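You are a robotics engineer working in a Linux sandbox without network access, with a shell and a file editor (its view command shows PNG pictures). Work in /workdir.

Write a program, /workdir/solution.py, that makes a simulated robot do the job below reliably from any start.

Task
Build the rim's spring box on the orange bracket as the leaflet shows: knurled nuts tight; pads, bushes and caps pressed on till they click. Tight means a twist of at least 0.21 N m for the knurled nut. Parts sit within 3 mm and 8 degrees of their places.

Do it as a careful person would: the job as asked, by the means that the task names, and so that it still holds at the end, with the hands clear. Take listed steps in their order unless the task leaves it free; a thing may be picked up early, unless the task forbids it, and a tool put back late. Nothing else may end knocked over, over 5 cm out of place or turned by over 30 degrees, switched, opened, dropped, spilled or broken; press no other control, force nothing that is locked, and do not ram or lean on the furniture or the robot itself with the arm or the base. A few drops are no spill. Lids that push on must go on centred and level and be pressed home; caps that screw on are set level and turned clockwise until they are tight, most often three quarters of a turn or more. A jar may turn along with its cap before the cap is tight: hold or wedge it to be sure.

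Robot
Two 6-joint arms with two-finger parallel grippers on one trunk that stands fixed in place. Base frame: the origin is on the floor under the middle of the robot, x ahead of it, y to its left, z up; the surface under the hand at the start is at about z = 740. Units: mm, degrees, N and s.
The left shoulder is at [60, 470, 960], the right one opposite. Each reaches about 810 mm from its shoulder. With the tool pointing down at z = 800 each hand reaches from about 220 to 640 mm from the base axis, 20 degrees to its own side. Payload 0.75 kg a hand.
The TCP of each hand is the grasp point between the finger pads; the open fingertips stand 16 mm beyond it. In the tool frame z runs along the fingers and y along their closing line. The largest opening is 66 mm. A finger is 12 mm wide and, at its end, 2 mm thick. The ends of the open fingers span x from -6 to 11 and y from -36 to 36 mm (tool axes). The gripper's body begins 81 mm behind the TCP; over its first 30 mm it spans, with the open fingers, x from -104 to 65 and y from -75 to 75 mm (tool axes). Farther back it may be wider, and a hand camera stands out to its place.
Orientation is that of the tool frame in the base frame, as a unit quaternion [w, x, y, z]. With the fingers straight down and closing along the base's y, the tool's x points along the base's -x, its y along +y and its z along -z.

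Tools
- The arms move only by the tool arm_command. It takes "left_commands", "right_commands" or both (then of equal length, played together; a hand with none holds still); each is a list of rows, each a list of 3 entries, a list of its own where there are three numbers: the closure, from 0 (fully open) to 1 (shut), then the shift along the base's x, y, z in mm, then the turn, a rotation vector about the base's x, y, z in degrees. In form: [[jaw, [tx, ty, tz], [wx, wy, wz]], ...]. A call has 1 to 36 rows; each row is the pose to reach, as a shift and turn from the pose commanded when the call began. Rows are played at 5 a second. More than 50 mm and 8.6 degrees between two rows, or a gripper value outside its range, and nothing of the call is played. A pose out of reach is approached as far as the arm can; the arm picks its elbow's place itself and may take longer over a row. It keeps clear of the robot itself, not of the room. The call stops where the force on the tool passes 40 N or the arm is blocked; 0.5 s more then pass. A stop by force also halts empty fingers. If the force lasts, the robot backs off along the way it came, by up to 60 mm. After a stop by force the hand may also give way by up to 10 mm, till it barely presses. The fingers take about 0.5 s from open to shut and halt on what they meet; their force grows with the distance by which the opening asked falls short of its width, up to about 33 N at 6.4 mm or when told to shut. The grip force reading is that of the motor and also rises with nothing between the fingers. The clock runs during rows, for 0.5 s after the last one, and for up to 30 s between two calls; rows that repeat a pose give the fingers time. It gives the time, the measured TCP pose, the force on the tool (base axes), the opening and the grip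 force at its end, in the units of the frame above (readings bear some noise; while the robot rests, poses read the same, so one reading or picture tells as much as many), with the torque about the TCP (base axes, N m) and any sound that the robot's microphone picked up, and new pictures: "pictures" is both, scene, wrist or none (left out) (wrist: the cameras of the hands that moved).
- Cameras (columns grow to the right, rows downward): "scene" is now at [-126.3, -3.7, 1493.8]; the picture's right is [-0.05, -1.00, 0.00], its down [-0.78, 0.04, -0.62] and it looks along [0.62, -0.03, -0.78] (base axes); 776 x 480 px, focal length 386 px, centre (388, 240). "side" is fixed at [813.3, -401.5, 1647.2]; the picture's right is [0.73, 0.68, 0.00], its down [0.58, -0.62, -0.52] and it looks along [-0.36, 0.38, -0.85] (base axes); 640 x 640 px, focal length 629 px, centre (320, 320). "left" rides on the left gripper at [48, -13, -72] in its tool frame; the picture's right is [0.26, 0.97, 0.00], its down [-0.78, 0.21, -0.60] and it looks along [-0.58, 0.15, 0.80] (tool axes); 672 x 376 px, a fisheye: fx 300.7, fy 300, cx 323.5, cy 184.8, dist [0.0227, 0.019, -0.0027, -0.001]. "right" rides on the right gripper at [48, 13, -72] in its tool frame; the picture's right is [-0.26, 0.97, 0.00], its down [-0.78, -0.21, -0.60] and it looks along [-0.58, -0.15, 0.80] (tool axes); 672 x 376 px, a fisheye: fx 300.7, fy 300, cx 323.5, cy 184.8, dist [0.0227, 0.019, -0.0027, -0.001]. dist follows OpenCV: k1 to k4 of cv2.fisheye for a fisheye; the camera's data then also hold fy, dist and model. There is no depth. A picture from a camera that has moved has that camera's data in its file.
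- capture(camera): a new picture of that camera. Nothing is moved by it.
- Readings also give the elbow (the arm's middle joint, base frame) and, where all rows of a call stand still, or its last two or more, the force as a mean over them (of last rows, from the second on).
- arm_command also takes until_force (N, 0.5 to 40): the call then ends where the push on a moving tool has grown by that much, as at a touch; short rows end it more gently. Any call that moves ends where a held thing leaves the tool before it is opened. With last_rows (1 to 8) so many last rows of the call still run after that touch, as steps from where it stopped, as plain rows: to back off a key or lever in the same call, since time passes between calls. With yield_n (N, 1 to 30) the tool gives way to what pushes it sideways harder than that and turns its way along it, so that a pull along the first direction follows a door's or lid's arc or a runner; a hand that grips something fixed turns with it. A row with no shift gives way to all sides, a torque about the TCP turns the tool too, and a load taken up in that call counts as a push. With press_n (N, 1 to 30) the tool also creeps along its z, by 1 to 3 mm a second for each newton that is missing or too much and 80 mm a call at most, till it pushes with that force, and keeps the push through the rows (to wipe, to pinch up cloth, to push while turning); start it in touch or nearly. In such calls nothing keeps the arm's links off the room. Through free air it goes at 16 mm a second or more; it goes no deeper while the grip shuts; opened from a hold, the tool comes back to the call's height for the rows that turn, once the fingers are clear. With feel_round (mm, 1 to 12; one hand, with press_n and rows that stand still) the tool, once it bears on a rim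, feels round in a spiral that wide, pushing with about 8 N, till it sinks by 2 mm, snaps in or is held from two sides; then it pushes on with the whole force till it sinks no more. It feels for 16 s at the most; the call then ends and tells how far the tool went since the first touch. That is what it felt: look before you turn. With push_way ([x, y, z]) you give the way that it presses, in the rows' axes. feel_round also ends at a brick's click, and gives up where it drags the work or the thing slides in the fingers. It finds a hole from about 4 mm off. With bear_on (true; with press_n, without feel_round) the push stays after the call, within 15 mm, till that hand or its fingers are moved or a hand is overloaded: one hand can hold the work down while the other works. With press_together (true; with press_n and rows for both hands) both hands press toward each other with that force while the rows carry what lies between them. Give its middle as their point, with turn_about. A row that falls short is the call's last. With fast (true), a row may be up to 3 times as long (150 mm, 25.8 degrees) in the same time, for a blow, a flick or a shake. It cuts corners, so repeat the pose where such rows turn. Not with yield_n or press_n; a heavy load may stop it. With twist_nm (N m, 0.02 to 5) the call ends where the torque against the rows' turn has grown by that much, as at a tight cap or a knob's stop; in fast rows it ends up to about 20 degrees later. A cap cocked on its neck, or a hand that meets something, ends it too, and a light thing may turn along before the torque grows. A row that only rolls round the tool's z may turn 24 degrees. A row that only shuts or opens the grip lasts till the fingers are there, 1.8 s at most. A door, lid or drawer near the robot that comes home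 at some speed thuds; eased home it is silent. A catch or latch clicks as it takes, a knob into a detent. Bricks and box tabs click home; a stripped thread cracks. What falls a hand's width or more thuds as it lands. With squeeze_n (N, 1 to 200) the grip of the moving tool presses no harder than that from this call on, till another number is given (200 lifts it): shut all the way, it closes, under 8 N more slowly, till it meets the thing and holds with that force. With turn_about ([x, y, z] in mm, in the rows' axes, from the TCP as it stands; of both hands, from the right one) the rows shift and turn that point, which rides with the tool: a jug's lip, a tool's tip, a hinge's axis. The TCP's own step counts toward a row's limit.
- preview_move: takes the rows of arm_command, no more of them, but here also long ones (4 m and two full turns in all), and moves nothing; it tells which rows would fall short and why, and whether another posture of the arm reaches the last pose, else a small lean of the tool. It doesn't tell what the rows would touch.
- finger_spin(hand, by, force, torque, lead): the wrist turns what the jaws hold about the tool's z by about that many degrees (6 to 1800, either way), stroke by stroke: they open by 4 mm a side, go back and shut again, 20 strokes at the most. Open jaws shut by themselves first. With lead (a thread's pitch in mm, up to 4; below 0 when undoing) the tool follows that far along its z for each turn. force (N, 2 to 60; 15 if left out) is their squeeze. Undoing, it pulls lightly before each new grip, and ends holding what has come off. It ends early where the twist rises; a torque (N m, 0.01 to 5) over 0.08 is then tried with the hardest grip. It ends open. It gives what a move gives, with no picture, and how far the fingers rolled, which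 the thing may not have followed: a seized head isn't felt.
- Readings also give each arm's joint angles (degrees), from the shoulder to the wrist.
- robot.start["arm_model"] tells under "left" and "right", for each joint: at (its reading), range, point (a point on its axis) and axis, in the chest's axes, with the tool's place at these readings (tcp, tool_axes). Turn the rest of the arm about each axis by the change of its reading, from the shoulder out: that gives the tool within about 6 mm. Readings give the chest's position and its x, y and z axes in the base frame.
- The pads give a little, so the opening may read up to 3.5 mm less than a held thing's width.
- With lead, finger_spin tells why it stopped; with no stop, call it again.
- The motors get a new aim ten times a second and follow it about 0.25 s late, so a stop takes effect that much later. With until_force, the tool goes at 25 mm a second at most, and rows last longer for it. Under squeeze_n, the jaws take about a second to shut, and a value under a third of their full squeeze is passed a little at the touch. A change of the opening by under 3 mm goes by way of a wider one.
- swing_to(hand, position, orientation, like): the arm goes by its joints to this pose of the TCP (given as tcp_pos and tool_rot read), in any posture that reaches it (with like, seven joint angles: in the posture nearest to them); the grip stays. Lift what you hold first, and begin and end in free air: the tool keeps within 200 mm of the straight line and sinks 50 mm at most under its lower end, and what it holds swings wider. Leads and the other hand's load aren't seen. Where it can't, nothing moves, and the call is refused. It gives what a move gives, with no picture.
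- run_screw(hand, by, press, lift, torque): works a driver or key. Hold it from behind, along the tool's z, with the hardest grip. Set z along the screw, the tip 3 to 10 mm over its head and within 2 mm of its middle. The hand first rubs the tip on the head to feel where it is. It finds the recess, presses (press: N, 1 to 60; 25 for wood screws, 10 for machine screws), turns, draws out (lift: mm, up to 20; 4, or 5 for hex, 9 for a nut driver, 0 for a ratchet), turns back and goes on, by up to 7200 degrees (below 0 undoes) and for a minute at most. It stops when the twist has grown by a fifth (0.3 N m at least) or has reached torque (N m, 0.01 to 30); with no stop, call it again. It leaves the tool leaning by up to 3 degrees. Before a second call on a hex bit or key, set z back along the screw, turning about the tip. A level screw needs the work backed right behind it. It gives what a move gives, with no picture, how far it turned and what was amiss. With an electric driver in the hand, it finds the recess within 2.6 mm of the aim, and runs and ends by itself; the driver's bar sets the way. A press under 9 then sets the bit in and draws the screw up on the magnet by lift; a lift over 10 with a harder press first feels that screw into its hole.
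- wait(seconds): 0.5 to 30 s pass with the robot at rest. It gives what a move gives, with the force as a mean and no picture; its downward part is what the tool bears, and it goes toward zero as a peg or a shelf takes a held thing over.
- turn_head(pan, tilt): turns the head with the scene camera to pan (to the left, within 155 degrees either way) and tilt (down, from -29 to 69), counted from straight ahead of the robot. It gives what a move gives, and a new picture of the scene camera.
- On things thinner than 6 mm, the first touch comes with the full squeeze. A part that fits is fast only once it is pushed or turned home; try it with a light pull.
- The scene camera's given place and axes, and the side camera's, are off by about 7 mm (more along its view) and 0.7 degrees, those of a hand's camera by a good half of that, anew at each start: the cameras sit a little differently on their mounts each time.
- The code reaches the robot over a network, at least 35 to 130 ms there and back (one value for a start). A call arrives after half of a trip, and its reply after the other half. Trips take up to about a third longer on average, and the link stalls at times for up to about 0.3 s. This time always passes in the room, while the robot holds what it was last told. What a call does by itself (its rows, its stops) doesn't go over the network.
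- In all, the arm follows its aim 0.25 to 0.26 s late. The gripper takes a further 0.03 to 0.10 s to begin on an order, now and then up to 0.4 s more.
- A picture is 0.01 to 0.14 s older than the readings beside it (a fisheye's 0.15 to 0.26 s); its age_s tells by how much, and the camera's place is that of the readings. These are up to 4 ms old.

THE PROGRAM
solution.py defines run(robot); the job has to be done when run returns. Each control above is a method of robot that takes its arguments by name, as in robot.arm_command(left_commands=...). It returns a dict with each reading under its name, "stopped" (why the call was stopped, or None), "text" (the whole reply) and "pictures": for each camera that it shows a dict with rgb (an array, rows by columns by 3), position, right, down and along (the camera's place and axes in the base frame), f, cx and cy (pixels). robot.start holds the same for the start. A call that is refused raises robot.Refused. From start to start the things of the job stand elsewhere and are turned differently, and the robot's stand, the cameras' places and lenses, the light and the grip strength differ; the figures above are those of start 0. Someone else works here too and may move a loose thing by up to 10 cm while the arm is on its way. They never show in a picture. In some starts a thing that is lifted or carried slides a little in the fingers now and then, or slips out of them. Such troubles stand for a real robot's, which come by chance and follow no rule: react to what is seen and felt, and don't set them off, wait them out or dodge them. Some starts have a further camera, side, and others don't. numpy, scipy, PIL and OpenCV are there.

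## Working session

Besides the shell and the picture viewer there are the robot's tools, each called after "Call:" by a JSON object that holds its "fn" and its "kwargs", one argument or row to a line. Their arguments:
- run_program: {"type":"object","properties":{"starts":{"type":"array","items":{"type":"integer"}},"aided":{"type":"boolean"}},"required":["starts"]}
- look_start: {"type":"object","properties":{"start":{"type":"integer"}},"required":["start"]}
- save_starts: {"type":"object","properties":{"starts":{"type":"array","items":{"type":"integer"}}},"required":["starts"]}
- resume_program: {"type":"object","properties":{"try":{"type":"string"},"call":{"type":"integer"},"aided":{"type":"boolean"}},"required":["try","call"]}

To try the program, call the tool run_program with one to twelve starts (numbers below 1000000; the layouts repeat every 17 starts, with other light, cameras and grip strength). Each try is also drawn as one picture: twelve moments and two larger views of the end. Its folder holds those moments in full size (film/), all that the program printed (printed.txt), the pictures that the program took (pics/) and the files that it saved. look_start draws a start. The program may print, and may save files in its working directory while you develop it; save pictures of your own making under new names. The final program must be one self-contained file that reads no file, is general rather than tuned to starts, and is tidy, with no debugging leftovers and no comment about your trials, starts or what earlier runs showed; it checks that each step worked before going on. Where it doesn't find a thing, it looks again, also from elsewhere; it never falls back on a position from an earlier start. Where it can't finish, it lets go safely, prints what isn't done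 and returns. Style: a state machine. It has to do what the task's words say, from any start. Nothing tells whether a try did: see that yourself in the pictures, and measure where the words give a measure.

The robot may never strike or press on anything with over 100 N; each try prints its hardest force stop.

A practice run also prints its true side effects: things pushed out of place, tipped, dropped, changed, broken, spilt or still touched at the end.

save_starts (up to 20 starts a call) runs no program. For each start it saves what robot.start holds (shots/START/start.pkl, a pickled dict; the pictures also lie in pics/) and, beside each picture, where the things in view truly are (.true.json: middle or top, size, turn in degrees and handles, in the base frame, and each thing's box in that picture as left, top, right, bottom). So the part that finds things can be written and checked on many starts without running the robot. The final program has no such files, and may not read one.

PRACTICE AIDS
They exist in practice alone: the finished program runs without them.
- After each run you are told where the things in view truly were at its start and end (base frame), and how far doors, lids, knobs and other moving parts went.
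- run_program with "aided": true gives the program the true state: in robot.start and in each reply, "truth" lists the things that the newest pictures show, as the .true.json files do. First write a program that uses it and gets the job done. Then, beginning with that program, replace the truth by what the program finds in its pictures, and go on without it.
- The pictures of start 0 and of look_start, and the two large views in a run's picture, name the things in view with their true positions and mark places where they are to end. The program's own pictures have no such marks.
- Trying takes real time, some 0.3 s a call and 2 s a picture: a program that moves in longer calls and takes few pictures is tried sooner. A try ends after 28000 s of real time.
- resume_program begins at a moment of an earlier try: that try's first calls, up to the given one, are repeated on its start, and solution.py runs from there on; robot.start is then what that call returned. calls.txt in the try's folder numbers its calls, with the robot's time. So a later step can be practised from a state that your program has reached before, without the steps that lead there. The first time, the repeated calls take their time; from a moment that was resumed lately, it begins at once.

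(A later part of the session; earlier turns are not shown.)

```bash
cd /workdir; cat src/i_machine.py src/f_plans.py
```

```text
from h_steps import *  #dev
import traceback, time  #dev

# ----------------------------------------------------------------------------
# The state machine
# ----------------------------------------------------------------------------

State = Enum('State', 'START SURVEY NEXT BRING FETCH REGRASP FIT FIX SECURE CHECK RECOVER SEARCH FINISH DONE')
MOST_SETBACKS = 9


class Attempt:
    """How the present step has gone so far."""

    def __init__(self):
        self.part = None
        self.seat = None            # the entry, turned to suit the hand, once the part has been brought there
        self.last_place = None
        self.maybe_seated = self.on_seat = self.searched = False
        self.setbacks = self.drags = self.checks = 0


class Assembly:
    """Works through the leaflet. Each state is a method that gives the next state."""

    def __init__(self, robot):
        self.job = Job(robot)
        self.world = self.job.world
        self.steps = leaflet()
        self.now = Attempt()
        self.spots = {}
        self.calibrated = False

    @property
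    def step(self):
        return self.steps[0]

    @property
    def hand(self):
        return self.job.hands[self.step.side]

    def run(self, state=State.START):
        trouble = None
        while state is not State.DONE:
            log('====', state.name, self.steps[0].name if self.steps else '')  #dev
            try:
                state = getattr(self, state.name.lower())()
            except (Trouble, ValueError, LookupError, cv2.error) as error:
                log('TROUBLE', error if isinstance(error, Trouble) else traceback.format_exc())  #dev
                trouble = error
                self.now.setbacks += 1
                self.now.maybe_seated &= not (state is State.SECURE and isinstance(error, Missing))
                given_up = self.now.setbacks > MOST_SETBACKS or not self.steps
                state = State.DONE if state is State.FINISH else State.FINISH if given_up else State.RECOVER
        for doubt in self.job.doubts:
            print('Perhaps not done:', doubt)
        if self.steps:
            print(f'Not done, since {trouble}:', ', '.join(step.name for step in self.steps))
        log('END cpu', round(time.process_time()))  #dev

    def start(self):
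        for hand in self.job.hands.values():
            hand.opening = FULL_OPENING
            hand.park()
        for hand in self.job.hands.values():
            hand.calibrate()
        self.calibrated = True
        return State.SURVEY

    def survey(self):
        self.job.survey()
        return State.NEXT

    def next(self):
        """See that the bracket stands where the step is done, and choose the part."""
        ckpt(self, 19 - len(self.steps))  #dev
        if not self.steps:
            return State.FINISH

        spot = self.spots.setdefault(self.step.spot, free_spot(self.world, self.step.spot))

        def astray(place):
            miss = place[:2, 3] - spot[:2]
            if not self.world.part('rocker').fitted:
                return length(miss) > 10 or abs(heading(place)) > 5
            return length(miss) > 25 or miss @ unit(spot[:2] - SHOULDERS['right'][:2]) > 15 or abs(heading(place)) > 10

        if self.now.drags < 4:
            if any(map(astray, self.job.bracket_places())):
                return State.SURVEY
            if astray(self.world.places['bracket']):
                return State.BRING
        self.now.part = self.now.part or self.world.part(self.step.name)
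        return State.FETCH if self.now.part.site else State.SEARCH

    def bring(self):
        self.now.drags += 1
        for hand in self.job.hands.values():
            hand.park()
        self.job.drag(self.spots[self.step.spot])
        return State.SURVEY

    def fetch(self):
        job, step, now, hand, part = self.job, self.step, self.now, self.hand, self.now.part
        now.seat, now.maybe_seated = None, now.on_seat
        step.prepare(job, hand, part)
        job.get_bearing(hand, part.site, carry(part.pose @ part.kind.holds[0][0], TIP))
        hold, pose, cost = choose_hold(self.world, hand, part, part.kind.holds, step.entry, step.rise)
        log('hold', part.name, 'tool', rotvec((pose @ hold)[:3, :3] @ pointing(0).T), round(cost, 0))  #dev
        if cost > (BEARABLE_COST if part.strayed else 2 * BEARABLE_COST):
            return State.REGRASP
        part.pose = pose
        job.pick(hand, part, hold)
        if now.on_seat:
            now.seat = frame(step.seat[:3, 3], pose[:3, :3])
            return State.FIX
        step.lift(job, hand)
        return State.FIT

    def regrasp(self):
        """Lay a part that cannot be taken to its seat as it lies in a handier place or attitude."""
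        job, step, part = self.job, self.step, self.now.part
        self.now.setbacks += 1
        for hand in job.hands.values():
            job.come_clear(hand)
            hand.park()
        if not part.kind.is_round or self.now.setbacks > MOST_SETBACKS:
            raise Trouble(f'the {part.name} is out of reach')

        def onward(pose):
            return choose_hold(self.world, self.hand, Part(part.name, 'table', pose), part.kind.holds, step.entry, step.rise)[2]

        hand, hold, berth, last_hold = plan_regrasp(self.world, list(job.hands.values()), part, onward)
        part.pose = best_approach(self.world, hand, part.site, part, part.pose, hold)[0]
        job.pick(hand, part, hold)
        hand.rise(30)
        job.lay_down(hand, [berth], last_hold)
        self.now.last_place = berth[:3, 3]
        return State.SEARCH

    def fit(self):
        job, step, now = self.job, self.step, self.now
        step.steady(job)
        job.link.clicked, now.maybe_seated = False, True
        now.seat = job.carry_to(self.hand, step.entry, step.rise)
        job.engage(self.hand, now.seat, step.rise, step.nose, step.bite)
        return State.FIX

    def fix(self):
        self.step.fix(self.job, self.hand, self.now.seat)
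        self.now.on_seat = True
        return State.SECURE

    def secure(self):
        self.step.secure(self.job, self.hand, self.now.part)
        return State.CHECK

    def check(self):
        """Look whether the part sits on its seat, and go on to the next step if it does."""
        step, now = self.step, self.now
        now.checks += 1
        self.hand.rise()
        off = self.job.inspect(self.hand, now.part, step.seat, (-6, 6))
        if off is None and not now.searched:
            raise Missing(f'the {step.name} is not on its seat')
        if off is None or not step.is_home(self.job, off):
            log('CHECK DOUBTS', step.name, off)  #dev
            if off is not None and now.checks < 4:
                return self.mend(off)
            self.job.doubts.append(f'a {step.name} is not seen to be home')
        now.part.site, now.part.pose, now.part.fitted = 'bracket', step.seat, True
        self.job.link.clicked = False
        self.steps.pop(0)
        self.now = Attempt()
        return State.NEXT

    def mend(self, off):
        """The state in which a part that stands so far off its seat is dealt with."""
        part, self.now.on_seat = self.now.part, True
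        part.site, part.pose = 'bracket', self.step.seat @ frame(off * UP)
        return State.FETCH if self.step.needs_taking(self.job, off) else State.SECURE

    def recover(self):
        """After a setback: try again with a part that is still held, else get the hands clear and search."""
        job, step, now, part = self.job, self.step, self.now, self.now.part
        ckpt(self, f'trouble{job.link.calls}')  #dev
        for hand in job.hands.values():
            keep('trouble_' + hand.side, hand.photograph(), []) if not hand.parked else 0  #dev
            hand.relax()
            if hand.load:
                now.last_place = hand.pose[:3, 3] * [1, 1, 0]
                if not hand.holding:
                    part.site = hand.load = None
                elif job.link.clicked and now.seat is not None:
                    return State.FIX
                else:
                    if now.seat is not None:
                        job.withdraw(hand, now.seat, step.rise)
                    now.on_seat = False
                    if hand is self.hand and (now.setbacks % 2 or not part.kind.is_round):
                        return State.FIT
                    job.lay_down(hand, berths(self.world, part))
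                    now.maybe_seated = False
        if part and part.site:
            now.last_place = self.world.on_table(part.site, part.pose, part)
        for hand in job.hands.values():
            job.come_clear(hand)
        return State.SEARCH if part else State.SURVEY if self.calibrated else State.START

    def search(self):
        """Find the step's part again: on its seat, if it has been there, or wherever it has got to."""
        job, step, now, hand, part = self.job, self.step, self.now, self.hand, self.now.part
        if part.site not in (None, 'rocker') and not (now.maybe_seated or part.strayed) and job.still_there(part):
            return State.NEXT
        was_on_seat, now.on_seat, part.site = now.on_seat, False, None
        if now.maybe_seated:
            hand.opening = FULL_OPENING
            job.other(hand).park()
            hand.travel(job.viewpoint(hand, 'bracket', step.seat[:3, 3], 85))
            now.maybe_seated = now.setbacks < 6
            off = job.inspect(hand, part, step.seat, step.span)
            if off is not None:
                now.maybe_seated = True
                return self.mend(off)
        if part.name == 'rocker':
            part.site, part.pose = 'rocker', frame()
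            return State.SURVEY
        if job.hunt(part, now.last_place):
            return State.NEXT
        if now.searched or not was_on_seat:
            now.setbacks += 2
            raise Missing(f'the {part.name} is nowhere to be seen')
        now.searched = now.maybe_seated = True
        job.get_bearing(hand, 'bracket', step.seat[:3, 3])
        return self.mend(0.0)

    def finish(self):
        """Put down what is still held, and bring the hands clear."""
        for hand in self.job.hands.values():
            hand.relax()
            if hand.holding:
                if self.now.seat is not None:
                    self.job.withdraw(hand, self.now.seat, self.step.rise)
                self.job.lay_down(hand, berths(self.world, hand.load))
            hand.load = None
            self.job.come_clear(hand)
            hand.park()
        keep('end', self.world.head_picture(0, 48), [])  #dev
        return State.DONE


def run(robot):
    Assembly(robot).run()
from e_world import *  #dev

# ----------------------------------------------------------------------------
# Planning
# ----------------------------------------------------------------------------

LIFTING_RADIUS = 520.0
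BEARABLE_COST = 130.0


def footprint(slab, step=12.0):
    """Points round the edge of a base plate."""
    return np.vstack([a + np.outer(np.linspace(0, 1, 2 + int(length(b - a) / step)), b - a)
                      for a, b, _, _ in slab.edges if a[2] == b[2] > 0])


def plates(world, but):
    """The base plates of all sites but one."""
    return [solid for site, place in world.places.items() if site not in (but, 'table')
            for solid in placed(world.solids(site)[:1], place)]


def free_spot(world, spot):
    """The place (x, y, heading) nearest to a spot at which the bracket keeps off the trays."""
    others, edge = plates(world, 'bracket'), footprint(SITE_SHAPES['bracket'][0]) * [1, 1, 0.5]
    changes = np.array([(x, y, 0) for x in range(-12, 1, 3) for y in range(-9, 10, 3)], float)
    room = clearance(others, np.array([carry(standing(*(spot + change)), edge) for change in changes]))
    return spot + changes[np.argmin((changes ** 2).sum(1) + 4 * np.maximum(12 - room, 0) ** 2)]


def slide_path(world, goal):
    """Places of the bracket from where it stands to goal (x, y, heading), keeping off the trays."""
    start = world.places['bracket']
    first = np.array([start[0, 3], start[1, 3], heading(start)])
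    others = plates(world, 'bracket')
    edge = footprint(SITE_SHAPES['bracket'][0]) * [1, 1, 0.5]
    changes = np.array([(0, y, a) for y in range(-39, 40, 3) for a in range(-21, 22, 3)], float)
    effort = ((changes[:, None] - changes) ** 2).sum(2) * 0.05
    count = max(2, int(abs(goal[0] - first[0]) / 15))
    straight = [first + (np.asarray(goal) - first) * (k + 1) / count for k in range(count)]
    middle = len(changes) // 2
    cost, choices = np.where(np.arange(len(changes)) == middle, 0, np.inf), []
    for spot in straight:
        points = np.array([carry(standing(*(spot + change)), edge) for change in changes])
        total = cost + effort
        choices.append(total.argmin(1))
        cost = total.min(1) + np.maximum(25 - clearance(others, points), 0) ** 2 * 0.1
    index, path = middle, []
    for spot, choice in zip(straight[::-1], choices[::-1]):
        path.insert(0, standing(*(spot + changes[index])))
        index = choice[index]
    return path


def tow_path(world):
    """Places of the rocker on its way round the trays to where the left arm can lift it."""
    start = world.places['rocker']
    others = plates(world, 'rocker')
    edge = footprint(KINDS['rocker'].solids[0]) * [1, 1, 0.5]
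    options = []
    for angle in range(80, 181, 10):
        for count in range(12):
            path = [shifted(start, rot(z=angle)[:, 0] * 30 * k) for k in range(count + 1)]
            inward = (SHOULDERS['left'] - carry(path[-1], FIN)) * [1, 1, 0]
            rest = max(length(inward) - LIFTING_RADIUS, 0)
            path += [shifted(path[-1], unit(inward) * d) for d in np.linspace(0, rest, int(rest / 30) + 2)[1:]]
            room = clearance(others, np.array([carry(place, edge) for place in path[1:]])).min()
            options.append((30 * count + rest + 40 * max(18 - room, 0), path[1:]))
    return min(options, key=lambda option: option[0])[1]


def standing(x, y, turn):
    return frame((x, y, TABLE_Z), rot(z=turn))


def strain(side, reads):
    """Cost of each of some poses for an arm: infinite out of its range, least upright and in the middle of it."""
    def angle(a, b):
        return np.degrees(np.arccos(np.clip((a * b).sum(-1), -1, 1)))

    along = reads[:, :3, 2]
    wrist = reads[:, :3, 3] - HAND_LENGTH * along - SHOULDERS[side]
    reach = np.linalg.norm(wrist, axis=1)
    droop = (np.arccos(np.minimum(reach / ARM_LENGTH, 1)) - np.arcsin(wrist[:, 2] / reach))[:, None]
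    ahead = unit(wrist * [1, 1, 0])
    forearm = np.cos(droop) * ahead - np.sin(droop) * UP
    hinge = unit(np.cross(forearm, along))
    swivel, bend, roll = angle(hinge, np.cross(UP, ahead)), angle(forearm, along), angle(hinge, reads[:, :3, 1])
    tilt = angle(along, -UP)
    cost = (np.maximum(reach - 560, 0) / 10) ** 2 + (np.maximum(28 - bend, 0) / 4) ** 2 + roll * 0.03 + tilt * 0.25
    possible = (reach < FULL_STRETCH - 3) & (reach > 250) & (swivel < 80) & (bend > 12) & (bend < 116) & (roll < 140) & (tilt < 62)
    return np.where(possible, cost, np.inf)


def crowding(things, bounds, body, tools):
    """Cost of each of some tool poses for how near the gripper's body comes to things, which lie within bounds."""
    wanted = 9.0
    points = np.vstack([carry(tool, body) for tool in tools])
    x, y, z = points.T.copy()
    lows, highs = bounds[:, 0] - wanted, bounds[:, 1] + wanted
    room = np.full(len(tools), wanted)
    for k in np.flatnonzero(((lows < points.max(0)) & (highs > points.min(0))).all(1)):
        near = np.flatnonzero((z < highs[k, 2]) & (x > lows[k, 0]) & (x < highs[k, 0]) & (y > lows[k, 1]) & (y < highs[k, 1]))
        if len(near):
            tool, point = np.divmod(near, len(body))
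            underfoot = (bounds[k, 1, 2] < carry(tools[0], TIP)[2] + 1) & (body[point, 2] > TIP[2] - 8)
            np.minimum.at(room, tool, things[k].distance(carry(inv(things[k].pose), points[near])) + wanted * underfoot)
    return (wanted - room) * 3 + np.maximum(2 - room, 0) * 30


def best_approach(world, hand, site, part, seat, hold, rise=0.0):
    """The best turn about its own axis for a part that is to be at seat in some hold; and its cost."""
    bearing = world.bearing(hand, site)
    seats = seat @ part.kind.turns
    costs = np.maximum(strain(hand.side, bearing.read(seats @ hold)),
                       strain(hand.side, bearing.read(frame(10 * UP) @ seats @ frame(rise * UP) @ hold)))
    best = (seat, np.inf)
    if np.isinf(costs).all():
        return best
    things = [solid for solid in world.around(site, part) if not isinstance(solid, Hole)]
    bounds = np.array([bounds_of(solid) for solid in things])
    body = np.vstack([gripper_points(hand.side, part.kind.width + more) for more in (0, 12)])
    for batch in np.array_split(np.argsort(costs), max(len(costs) // 6, 1)):
        if costs[batch[0]] >= best[1]:
            break
        total = costs[batch] + crowding(things, bounds, body, seats[batch] @ hold)
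        best = min(best, (seats[batch[np.argmin(total)]], total.min()), key=lambda option: option[1])
    return best


def choose_hold(world, hand, part, holds, seat=None, rise=0.0):
    """The hold that suits both where a part lies and its seat, the part's pose turned to suit that, and the cost."""
    options = []
    for hold, penalty in holds:
        turned, cost = best_approach(world, hand, part.site, part, part.pose, hold)
        cost += penalty
        if seat is not None and part.kind.is_round and np.isfinite(cost):
            cost += best_approach(world, hand, 'bracket', part, seat, hold, rise)[1]
        options.append((hold, turned, cost))
        if len(options) > 2 and options[-3][2] < min(options[-2][2], cost, 15):
            break
    return min(options, key=lambda option: option[2])


def berths(world, part):
    """Ways for a part to stand or lie on the table, at places well apart that leave room for the fingers."""
    points = np.array([(x, y, 8.0) for x in range(280, 531, 25) for y in range(-325, 326, 25)])
    things = [solid for solid in world.around('table', part) if solid.paint != 'table']
    room = clearance(things, points[:, None]) - part.kind.height / 2
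    spots = []
    for k in np.argsort(0.03 * np.abs(points[:, 1]) - np.minimum(room, 60)):
        if room[k] > 20 and all(length(points[k, :2] - spot[:2, 3]) > 90 for spot in spots):
            spots.append(frame(points[k] * [1, 1, 0]))
    return [spot @ rest for spot in spots[:8] for rest in part.kind.rests(60) if rest[2, 2] > -0.5]


def plan_regrasp(world, hands, part, onward):
    """The first of up to three moves by which a part gets to lie handy, on the table.

    onward gives the cost of going on from a pose there. Gives the hand, its hold, where it is to lay
    the part, and the hold that it ends in: the part may tip by one step as it is set down.
    """
    holds = part.kind.tumbling_holds()
    poses = berths(world, part)

    def costs(site, pose):
        return [[best_approach(world, hand, site, part, pose, hold)[1] for hold in holds] for hand in hands]

    take = np.array([costs('table', berth) for berth in poses])
    tipped = np.array([np.roll(take, -tip, 2) + 15 * abs(tip) for tip in (-1, 0, 1)])
    leave, rest = tipped.min(0), np.array([onward(berth) for berth in poses])
    for _ in range(2):
        rest = np.minimum(rest, 60 + (take + (leave + rest[:, None, None]).min(0)).min((1, 2)))
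    total = costs(part.site, part.pose) + leave + rest[:, None, None]
    berth, hand, hold = best = np.unravel_index(np.argmin(total), total.shape)
    log('regrasp', hands[hand].side, 'hold', 15 * hold, 'tip', np.argmin(tipped[:, berth, hand, hold]) - 1, poses[berth][:3, 3], poses[berth][:3, 2], 'total', total[best], 'rest', rest[berth])  #dev
    if total[best] > 3 * BEARABLE_COST:
        raise Trouble(f'no hand can get at the {part.name}')
    last = (hold + np.argmin(tipped[:, berth, hand, hold]) - 1) % len(holds)
    return hands[hand], holds[hold], poses[berth], holds[last]
```

```bash
cd /workdir; cat src/d_arm.py
```

```text
from c_kit import *  #dev

# ----------------------------------------------------------------------------
# Arms
# ----------------------------------------------------------------------------

FULL_STRETCH = 596.0
EASY_STRETCH = 585.0
CARRY_Z = TABLE_Z + STUD_TOP + 28
PARKING = {'left': (350.0, 350.0, 1000.0), 'right': (400.0, -350.0, 1000.0)}
# For each joint: by how many degrees its command must lead before it moves, by how many it
# may go in a row, and how soft it is beside the others.
DEAD_BAND = np.array([0.08, 0.95, 0.5, 0.2, 0.25, 0.1])
STRIDE = np.array([5.0, 5.0, 7.0, 9.0, 9.0, 9.0])
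SOFTNESS = np.array([1.0, 1.0, 1.0, 3.0, 3.0, 3.0])
SHOULDER = np.array([0.0, 1.0, 0.0, 0.0, 0.0, 0.0])
WRIST = np.array([0.0, 0.0, 0.0, 1.0, 1.0, 1.0])
ROLL = np.array([0.0, 0.0, 0.0, 0.0, 0.0, 1.0])


class Trouble(Exception):
    """A step did not work out."""


class Link:
    """The robot, its latest readings, and whether it has heard a part click on and not pop off again."""

    def __init__(self, robot):
        self.robot = robot
        self.latest = robot.start
        self.clicked = False
        LINK[0] = self; self.calls = 0  #dev

    def call(self, control, **arguments):
        self.calls += 1  #dev
        if self.latest['time'] > 2800: raise SystemExit('dev cap')  #dev
        try:
            reply = getattr(self.robot, control)(**arguments)
        except self.robot.Refused as refusal:
            raise Trouble(f'{control} was refused: {refusal}') from None
        if reply.get('truth'): TRUTH[0] = reply['truth']  #dev
        if 'time' in reply:
            self.latest = reply
        if said(reply).strip() and control != 'capture': log('SAID', said(reply))  #dev
        for sound in re.findall('snap|click|pop', str(reply.get('heard'))):
            self.clicked = sound != 'pop'
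        return reply


class Chain:
    """An arm's six joints, from the model that the robot gives."""

    def __init__(self, model, chest):
        self.used = np.linalg.norm(model['axis'], axis=1) > 0.5
        self.zero = np.array(model['at'])[self.used]
        self.points = np.array(model['point'])[self.used] + chest
        self.axes = unit(model['axis'])[self.used]
        axes = Rotation.from_matrix(np.transpose(model['tool_axes']))
        self.tool = frame(np.add(model['tcp'], chest), axes.as_matrix())

    def forward(self, angles, point=(0, 0, 0)):
        """The tool's pose, and how one of its points shifts and turns for a degree of each joint."""
        turns = Rotation.from_rotvec(self.axes * (angles - self.zero)[:, None], degrees=True).as_matrix()
        T, pivots, axes = np.eye(4), [], []
        for pivot, axis, R in zip(self.points, self.axes, turns):
            pivots.append(carry(T, pivot))
            axes.append(T[:3, :3] @ axis)
            T = T @ frame(pivot - R @ pivot, R)
        T = T @ self.tool
        return T, np.c_[np.radians(np.cross(axes, carry(T, point) - pivots)), axes].T

    def pose(self, angles):
        return self.forward(angles)[0]

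    def solve(self, goal, angles):
        """Joint angles, near those given, that put the tool at goal."""
        for _ in range(30):
            T, slopes = self.forward(angles)
            step = np.linalg.solve(slopes.T @ slopes + 0.01 * np.eye(6), slopes.T @ offset_of(goal, T))
            angles = angles + step * min(1, 15 / max(np.abs(step).max(), 1e-9))
            if np.abs(step).max() < 0.003:
                break
        return np.r_[angles[:5], wrap(angles[5])]


class Arm:
    """One arm, steered joint by joint in the frame of its own readings.

    Each joint's command leads its goal by the joint's dead band, in the way that it is to go,
    and by its sag, which is learnt from the moves through free air.
    """

    def __init__(self, link, side):
        self.link, self.side = link, side
        self.chain = Chain(link.latest['arm_model'][side], link.latest['chest position'])
        self.command = self.angles
        self.sag = np.zeros(6)
        self.opening = FULL_OPENING
        self.load = None

    def reading(self, name):
        return self.link.latest[f'{self.side}_{name}']

    @property
    def pose(self):
        w, x, y, z = self.reading('tool_rot')
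        return frame(self.reading('tcp_pos'), Rotation.from_quat([x, y, z, w]).as_matrix())

    @property
    def angles(self):
        return self.chain.solve(self.pose, np.array(self.reading('joint angles'))[self.chain.used])

    @property
    def gap(self):
        return self.reading('finger_gap')

    @property
    def jaw(self):
        return float(np.clip(1 - self.opening / FULL_OPENING, 0, 1))

    @property
    def parked(self):
        return length(self.pose[:3, 3] - PARKING[self.side]) < 30

    @property
    def holding(self):
        return self.load is not None and self.gap > max(self.load.kind.width - 4, 2)

    def within_reach(self, T, reach=FULL_STRETCH):
        """T, drawn in toward the shoulder if the arm is too short for it."""
        wrist = T[:3, 3] - HAND_LENGTH * T[:3, 2] - SHOULDERS[self.side]
        excess = length(wrist[:2]) - np.sqrt(max(reach ** 2 - wrist[2] ** 2, 0))
        return shifted(T, -max(excess, 0) * unit(wrist * [1, 1, 0]))

    def over(self, T):
        """An easy pose above T, in which the hand and its load pass over everything on the table."""
        tilt = rotvec(Rotation.align_vectors([-UP], [T[:3, 2]])[0].as_matrix())
        R = rot(*(unit(tilt) * max(length(tilt) - 28, 0))) @ T[:3, :3]
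        points = [TIP, *(carry(self.load.pose, corners_of(self.load.kind.solids)) if self.load else [])]
        height = max(T[2, 3], CARRY_Z - (points @ R[2]).min())
        return self.within_reach(frame((*T[:2, 3], height), R), EASY_STRETCH - 5)

    def play(self, commands, **options):
        """Send a row for each set of joint commands, and more where they lie far apart."""
        rows, last = [], self.command
        for command in commands:
            step = offset_of(self.chain.pose(command), self.chain.pose(last))
            count = int(max(length(step[:3]) / 46, length(step[3:]) / 8.2, *np.abs(command - last) / STRIDE)) + 1
            rows += list(np.linspace(last, command, count + 1)[1:])
            last = command
        while rows:
            count = 36 if np.ptp([row[5] for row in rows]) < 120 else 20
            batch, rows, start = rows[:count], rows[count:], self.chain.pose(self.command)
            steps = [offset_of(self.chain.pose(row), start).tolist() for row in batch]
            sent = {f'{self.side}_commands': [[self.jaw, step[:3], step[3:]] for step in steps]}
            reply = self.link.call('arm_command', **sent, **options)
            log('      play', len(batch), 'cmd', batch[-1], 'q', self.angles, 'sag', self.sag, round(stretch(self.side, self.pose)), self.reading('force'))  #dev
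            self.command = batch[-1]
            if reply['stopped']:
                self.command = self.angles + self.sag
                raise Trouble(f'the {self.side} arm was {reply["stopped"]}')
            if 'out of reach' in reply['text'] and np.abs(self.angles + self.sag - self.command).max() > 2.5:
                self.command = self.angles + self.sag
                raise Trouble(f'the {self.side} arm does not reach')

    def drive(self, path, learn):
        """Lead the joints through a list of angles; learn is the share of the miss put down to sag."""
        start = last = self.angles
        lead, commands, moved = self.command - start, [], np.zeros(6, bool)
        for angles in path:
            moving = np.abs(angles - last) > 0.004
            lead = np.where(moving, self.sag + DEAD_BAND * np.sign(angles - last), lead)
            commands.append(angles + lead)
            last, moved = angles, moved | moving
        taken_up = self.command + 0.85 * (commands[0] - path[0] + start - self.command)
        self.play([taken_up, taken_up + 0.3 * (commands[0] - taken_up), *commands, commands[-1]])
        if length(self.reading('force')) < 19:
            self.sag = np.clip(self.sag + learn * moved * np.clip(last - self.angles, -3, 3), -8, 8)

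    def move(self, *stops, pace=36.0, learn=1.0):
        """Go along straight lines through some poses, by at most pace mm a row."""
        last, path = self.pose, [self.angles]
        for stop in stops:
            step = offset_of(stop, last)
            count = int(max(length(step[:3]) / pace, length(step[3:]) / 7)) + 1
            for k in range(count):
                path.append(self.chain.solve(self.within_reach(between(last, stop, (k + 1) / count)), path[-1]))
            last = stop
        self.drive(path[1:], learn)

    def travel(self, goal):
        """Go up, over everything on the table, and come down on a pose."""
        first, last = self.over(self.pose), self.over(goal)
        halfway = self.chain.pose((self.angles + self.chain.solve(last, self.angles)) / 2)
        self.move(shifted(self.pose, (first - self.pose)[2, 3] / 2 * UP), first,
                  frame((first[:3, 3] + last[:3, 3]) / 2, halfway[:3, :3]),
                  last, shifted(goal, (last - goal)[2, 3] / 2 * UP), goal)

    def rise(self, height=40.0):
        self.move(shifted(self.pose, height * UP), pace=10)

    def park(self):
        if not self.parked:
            self.travel(frame(PARKING[self.side], pointing(0)))

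    def trim(self, goal, point, way):
        """Correct the miss of a point of the tool across a way, with the wrist alone.

        The wrist swings back and comes again, since a small step would not break it loose.
        """
        angles = self.angles
        miss = np.r_[carry(goal, point) - carry(self.pose, point), offset_of(goal, self.pose)[3:]]
        weights = block_diag(np.eye(3) - np.outer(way, way), 0.4 * np.eye(3))
        slopes = self.chain.forward(angles, point)[1] * WRIST
        target = angles + np.linalg.lstsq(weights @ slopes, weights @ miss, rcond=None)[0]
        command = target + self.sag + DEAD_BAND * WRIST
        self.play([command - 1.2 * WRIST, command, command])
        self.sag = self.sag + 0.5 * WRIST * (target - self.angles)

    def settle(self, goal, within, short, point=TIP, way=UP):
        """Bring a point of the tool to its goal, within so many mm across a way and short along it."""
        for attempt in range(9):
            miss = carry(self.pose, point) - carry(goal, point)
            across, along = length(np.cross(miss, way)), abs(miss @ way)
            tilt = length(offset_of(goal, self.pose)[3:])
            log('    settle', miss, round(across, 1), round(miss @ way, 1), 'tilt', round(tilt, 1))  #dev
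            ease = 1 + 0.07 * attempt
            if miss @ way > short + 2 and self.reading('force') @ way > 11:
                raise Trouble(f'the {self.side} hand has come down on something')
            if across > 6 or along > short * ease or tilt > 2.2 * ease:
                self.move(*[shifted(goal, 12 * way)] * bool(miss @ way < 10), goal, pace=5, learn=0.7)
            elif across > within * ease:
                self.trim(goal, point, way)
            else:
                return

    def arc(self, point):
        """The way that a point of the tool rises when the shoulder alone moves."""
        slope = self.chain.forward(self.angles, point)[1][:3] @ SHOULDER
        return unit(slope) * np.sign(slope[2])

    def dip(self, depth, point):
        """Lower a point of the tool by the shoulder alone, the surest way to go a few mm."""
        angles = self.angles
        change = -depth * SHOULDER / (self.chain.forward(angles, point)[1][2] @ SHOULDER)
        rest = angles + self.sag + DEAD_BAND * np.sign(change)
        self.play([rest + change * share for share in (-0.2, 0.33, 0.67, 1, 1)])

    def push(self, way, amount, point=TIP):
        """Push harder along a way, by so many mm of the arm's give; gives the force that way."""
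        slopes = way @ self.chain.forward(self.angles, point)[1][:3]
        change = amount * SOFTNESS * slopes / (SOFTNESS * slopes @ slopes)
        self.play([self.command + change * share for share in (0.33, 0.67, 1, 1)])
        return -way @ self.reading('force')

    def feel_round(self, way, force):
        """Push along a way and feel round in a spiral till the load sinks into its seat."""
        rows = {f'{self.side}_commands': [[1.0, [0, 0, 0], [0, 0, 0]]] * 3}
        self.link.call('arm_command', **rows, press_n=force, feel_round=4.5, push_way=way.tolist())
        self.command = self.angles + self.sag

    def roll(self, angle, pace=21.0, **options):
        """Turn the last joint alone to an angle, by pace degrees a row; gives why it stopped, if it did."""
        while abs(angle - self.command[5]) > 0.01:
            turn = float(np.clip(angle - self.command[5], -min(160, 30 * pace), min(160, 30 * pace)))
            axis = self.chain.forward(self.command)[1][3:] @ ROLL
            shares = [*np.linspace(0, 1, int(abs(turn) / pace) + 2)[1:], 1]
            rows = [[self.jaw, [0, 0, 0], (axis * turn * share).tolist()] for share in shares]
            stopped = self.link.call('arm_command', **{f'{self.side}_commands': rows}, **options)['stopped']
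            log('      roll', round(turn), 'q', self.angles, self.reading('torque'), self.reading('force'), self.gap)  #dev
            self.command = self.angles + self.sag if stopped else self.command + turn * ROLL
            if stopped:
                return stopped
        return None

    def true_up(self):
        """Learn the true axis of the commanded pose, so that a roll leaves the other joints at rest.

        The wrist's joints show how the tool sways in a half turn through free air.
        """
        self.travel(self.within_reach(frame(self.pose[:3, 3] * [1, 1, 0] + (CARRY_Z + 30) * UP, pointing(0)), 500))
        back = self.command[5]
        for end in (90, -90, 90):
            self.roll(-end)
            angles, first = self.angles, self.chain.pose(self.command)
            self.roll(end)
            sway, second = (self.angles - angles)[3:5], self.chain.pose(self.command)
            slopes = np.linalg.inv(self.chain.forward(self.command)[1])[3:5, 3:] @ (second - first)[:3, :2]
            tilt = np.linalg.solve(slopes, sway)
            command = self.chain.solve(second @ frame(R=rot(*tilt)), self.command)
            self.sag, self.command = self.sag + command - self.command, command
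            log('true up', sway, tilt.round(2).tolist(), self.sag)  #dev
            if length(sway) < 0.4:
                break
        self.roll(back)

    def relax(self, share=1.0):
        """Stay where the arm is, and give up some share of what it pushes with."""
        self.play(list(np.linspace(self.command, self.command + share * (self.angles + self.sag - self.command), 4)[1:]))

    def jaws(self, opening, rows=3, **options):
        self.opening = opening
        self.play([self.command] * rows, **options)


class Hand(Arm):
    """An arm with its camera, what it holds, and what it knows of where things are."""

    def __init__(self, link, side):
        super().__init__(link, side)
        data = link.latest['pictures'][side]
        self.gains = grey_gains(data['rgb'])
        self.told_mount = inv(Picture(data, self.gains).told) @ self.pose
        self.mount = self.told_mount
        self.skew = np.eye(3)
        self.offset = np.zeros(3)
        self.bearings = {}

    def photograph(self):
        return Picture(self.link.call('capture', camera=self.side)['pictures'][self.side], self.gains)

    def fingers_in_view(self):
        return placed(fingers(self.gap), self.mount)

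    def in_view(self):
        """The fingers and what they hold, in the camera's frame."""
        held = placed(self.load.kind.solids, self.mount @ self.load.pose) if self.load else []
        return self.fingers_in_view() + held

    def calibrate(self):
        """Find how the camera really sits, from the outline of the open fingers against the table."""
        for roll in (0, 40, -80):
            if roll:
                self.roll(self.command[5] + roll)
            if self.find_fingers(self.photograph()):
                return

    def find_fingers(self, picture):
        shape = fingers(FULL_OPENING)
        moves = [frame((x, y, z)) for x in range(-12, 13, 2) for y in range(-10, 11, 2) for z in range(-14, 15, 2)]
        guess, _ = best_guess(picture, shape[:2], self.told_mount, moves, placed(shape[2:], self.told_mount))
        fit = Fit(picture, shape[:2], guess, (5, 5, 5, 0.35, 0.35, 0.35), placed(shape[2:], guess),
                  reaches=(8, 6, 4, 3), step=1.0)
        self.mount = fit.pose
        log(self.side, 'mount', untwist(inv(self.told_mount) @ fit.pose), round(fit.share, 2), keep('cal', picture, [(shape, fit.pose)]))  #dev
        return fit.share > 0.75


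class Bearing:
    """How one hand's readings relate to a site: where it stands, and how the tool is skewed there."""

    def __init__(self, place, skew):
        self.place, self.skew, self.first = place, skew, None

    @property
    def known(self):
        return self.first is not None

    def local(self, read):
        return inv(self.place) @ frame(read[:3, 3], self.skew @ read[:3, :3])

    def read(self, local):
        T = self.place @ local
        T[..., :3, :3] = self.skew.T @ T[..., :3, :3]
        return T

    def learn(self, read, local):
        """Take in that the tool is at local while it reads as read."""
        whole = local[:3, :3] @ read[:3, :3].T
        turn = heading(self.skew) - heading(whole)
        trusted = not self.known and abs(wrap(turn - heading(self.place))) < 6
        level = rot(z=heading(self.place) if trusted else turn)
        self.skew = level @ whole
        self.place = frame(read[:3, 3] - level @ local[:3, 3], level)
        self.first = self.first if self.known else self.place
```

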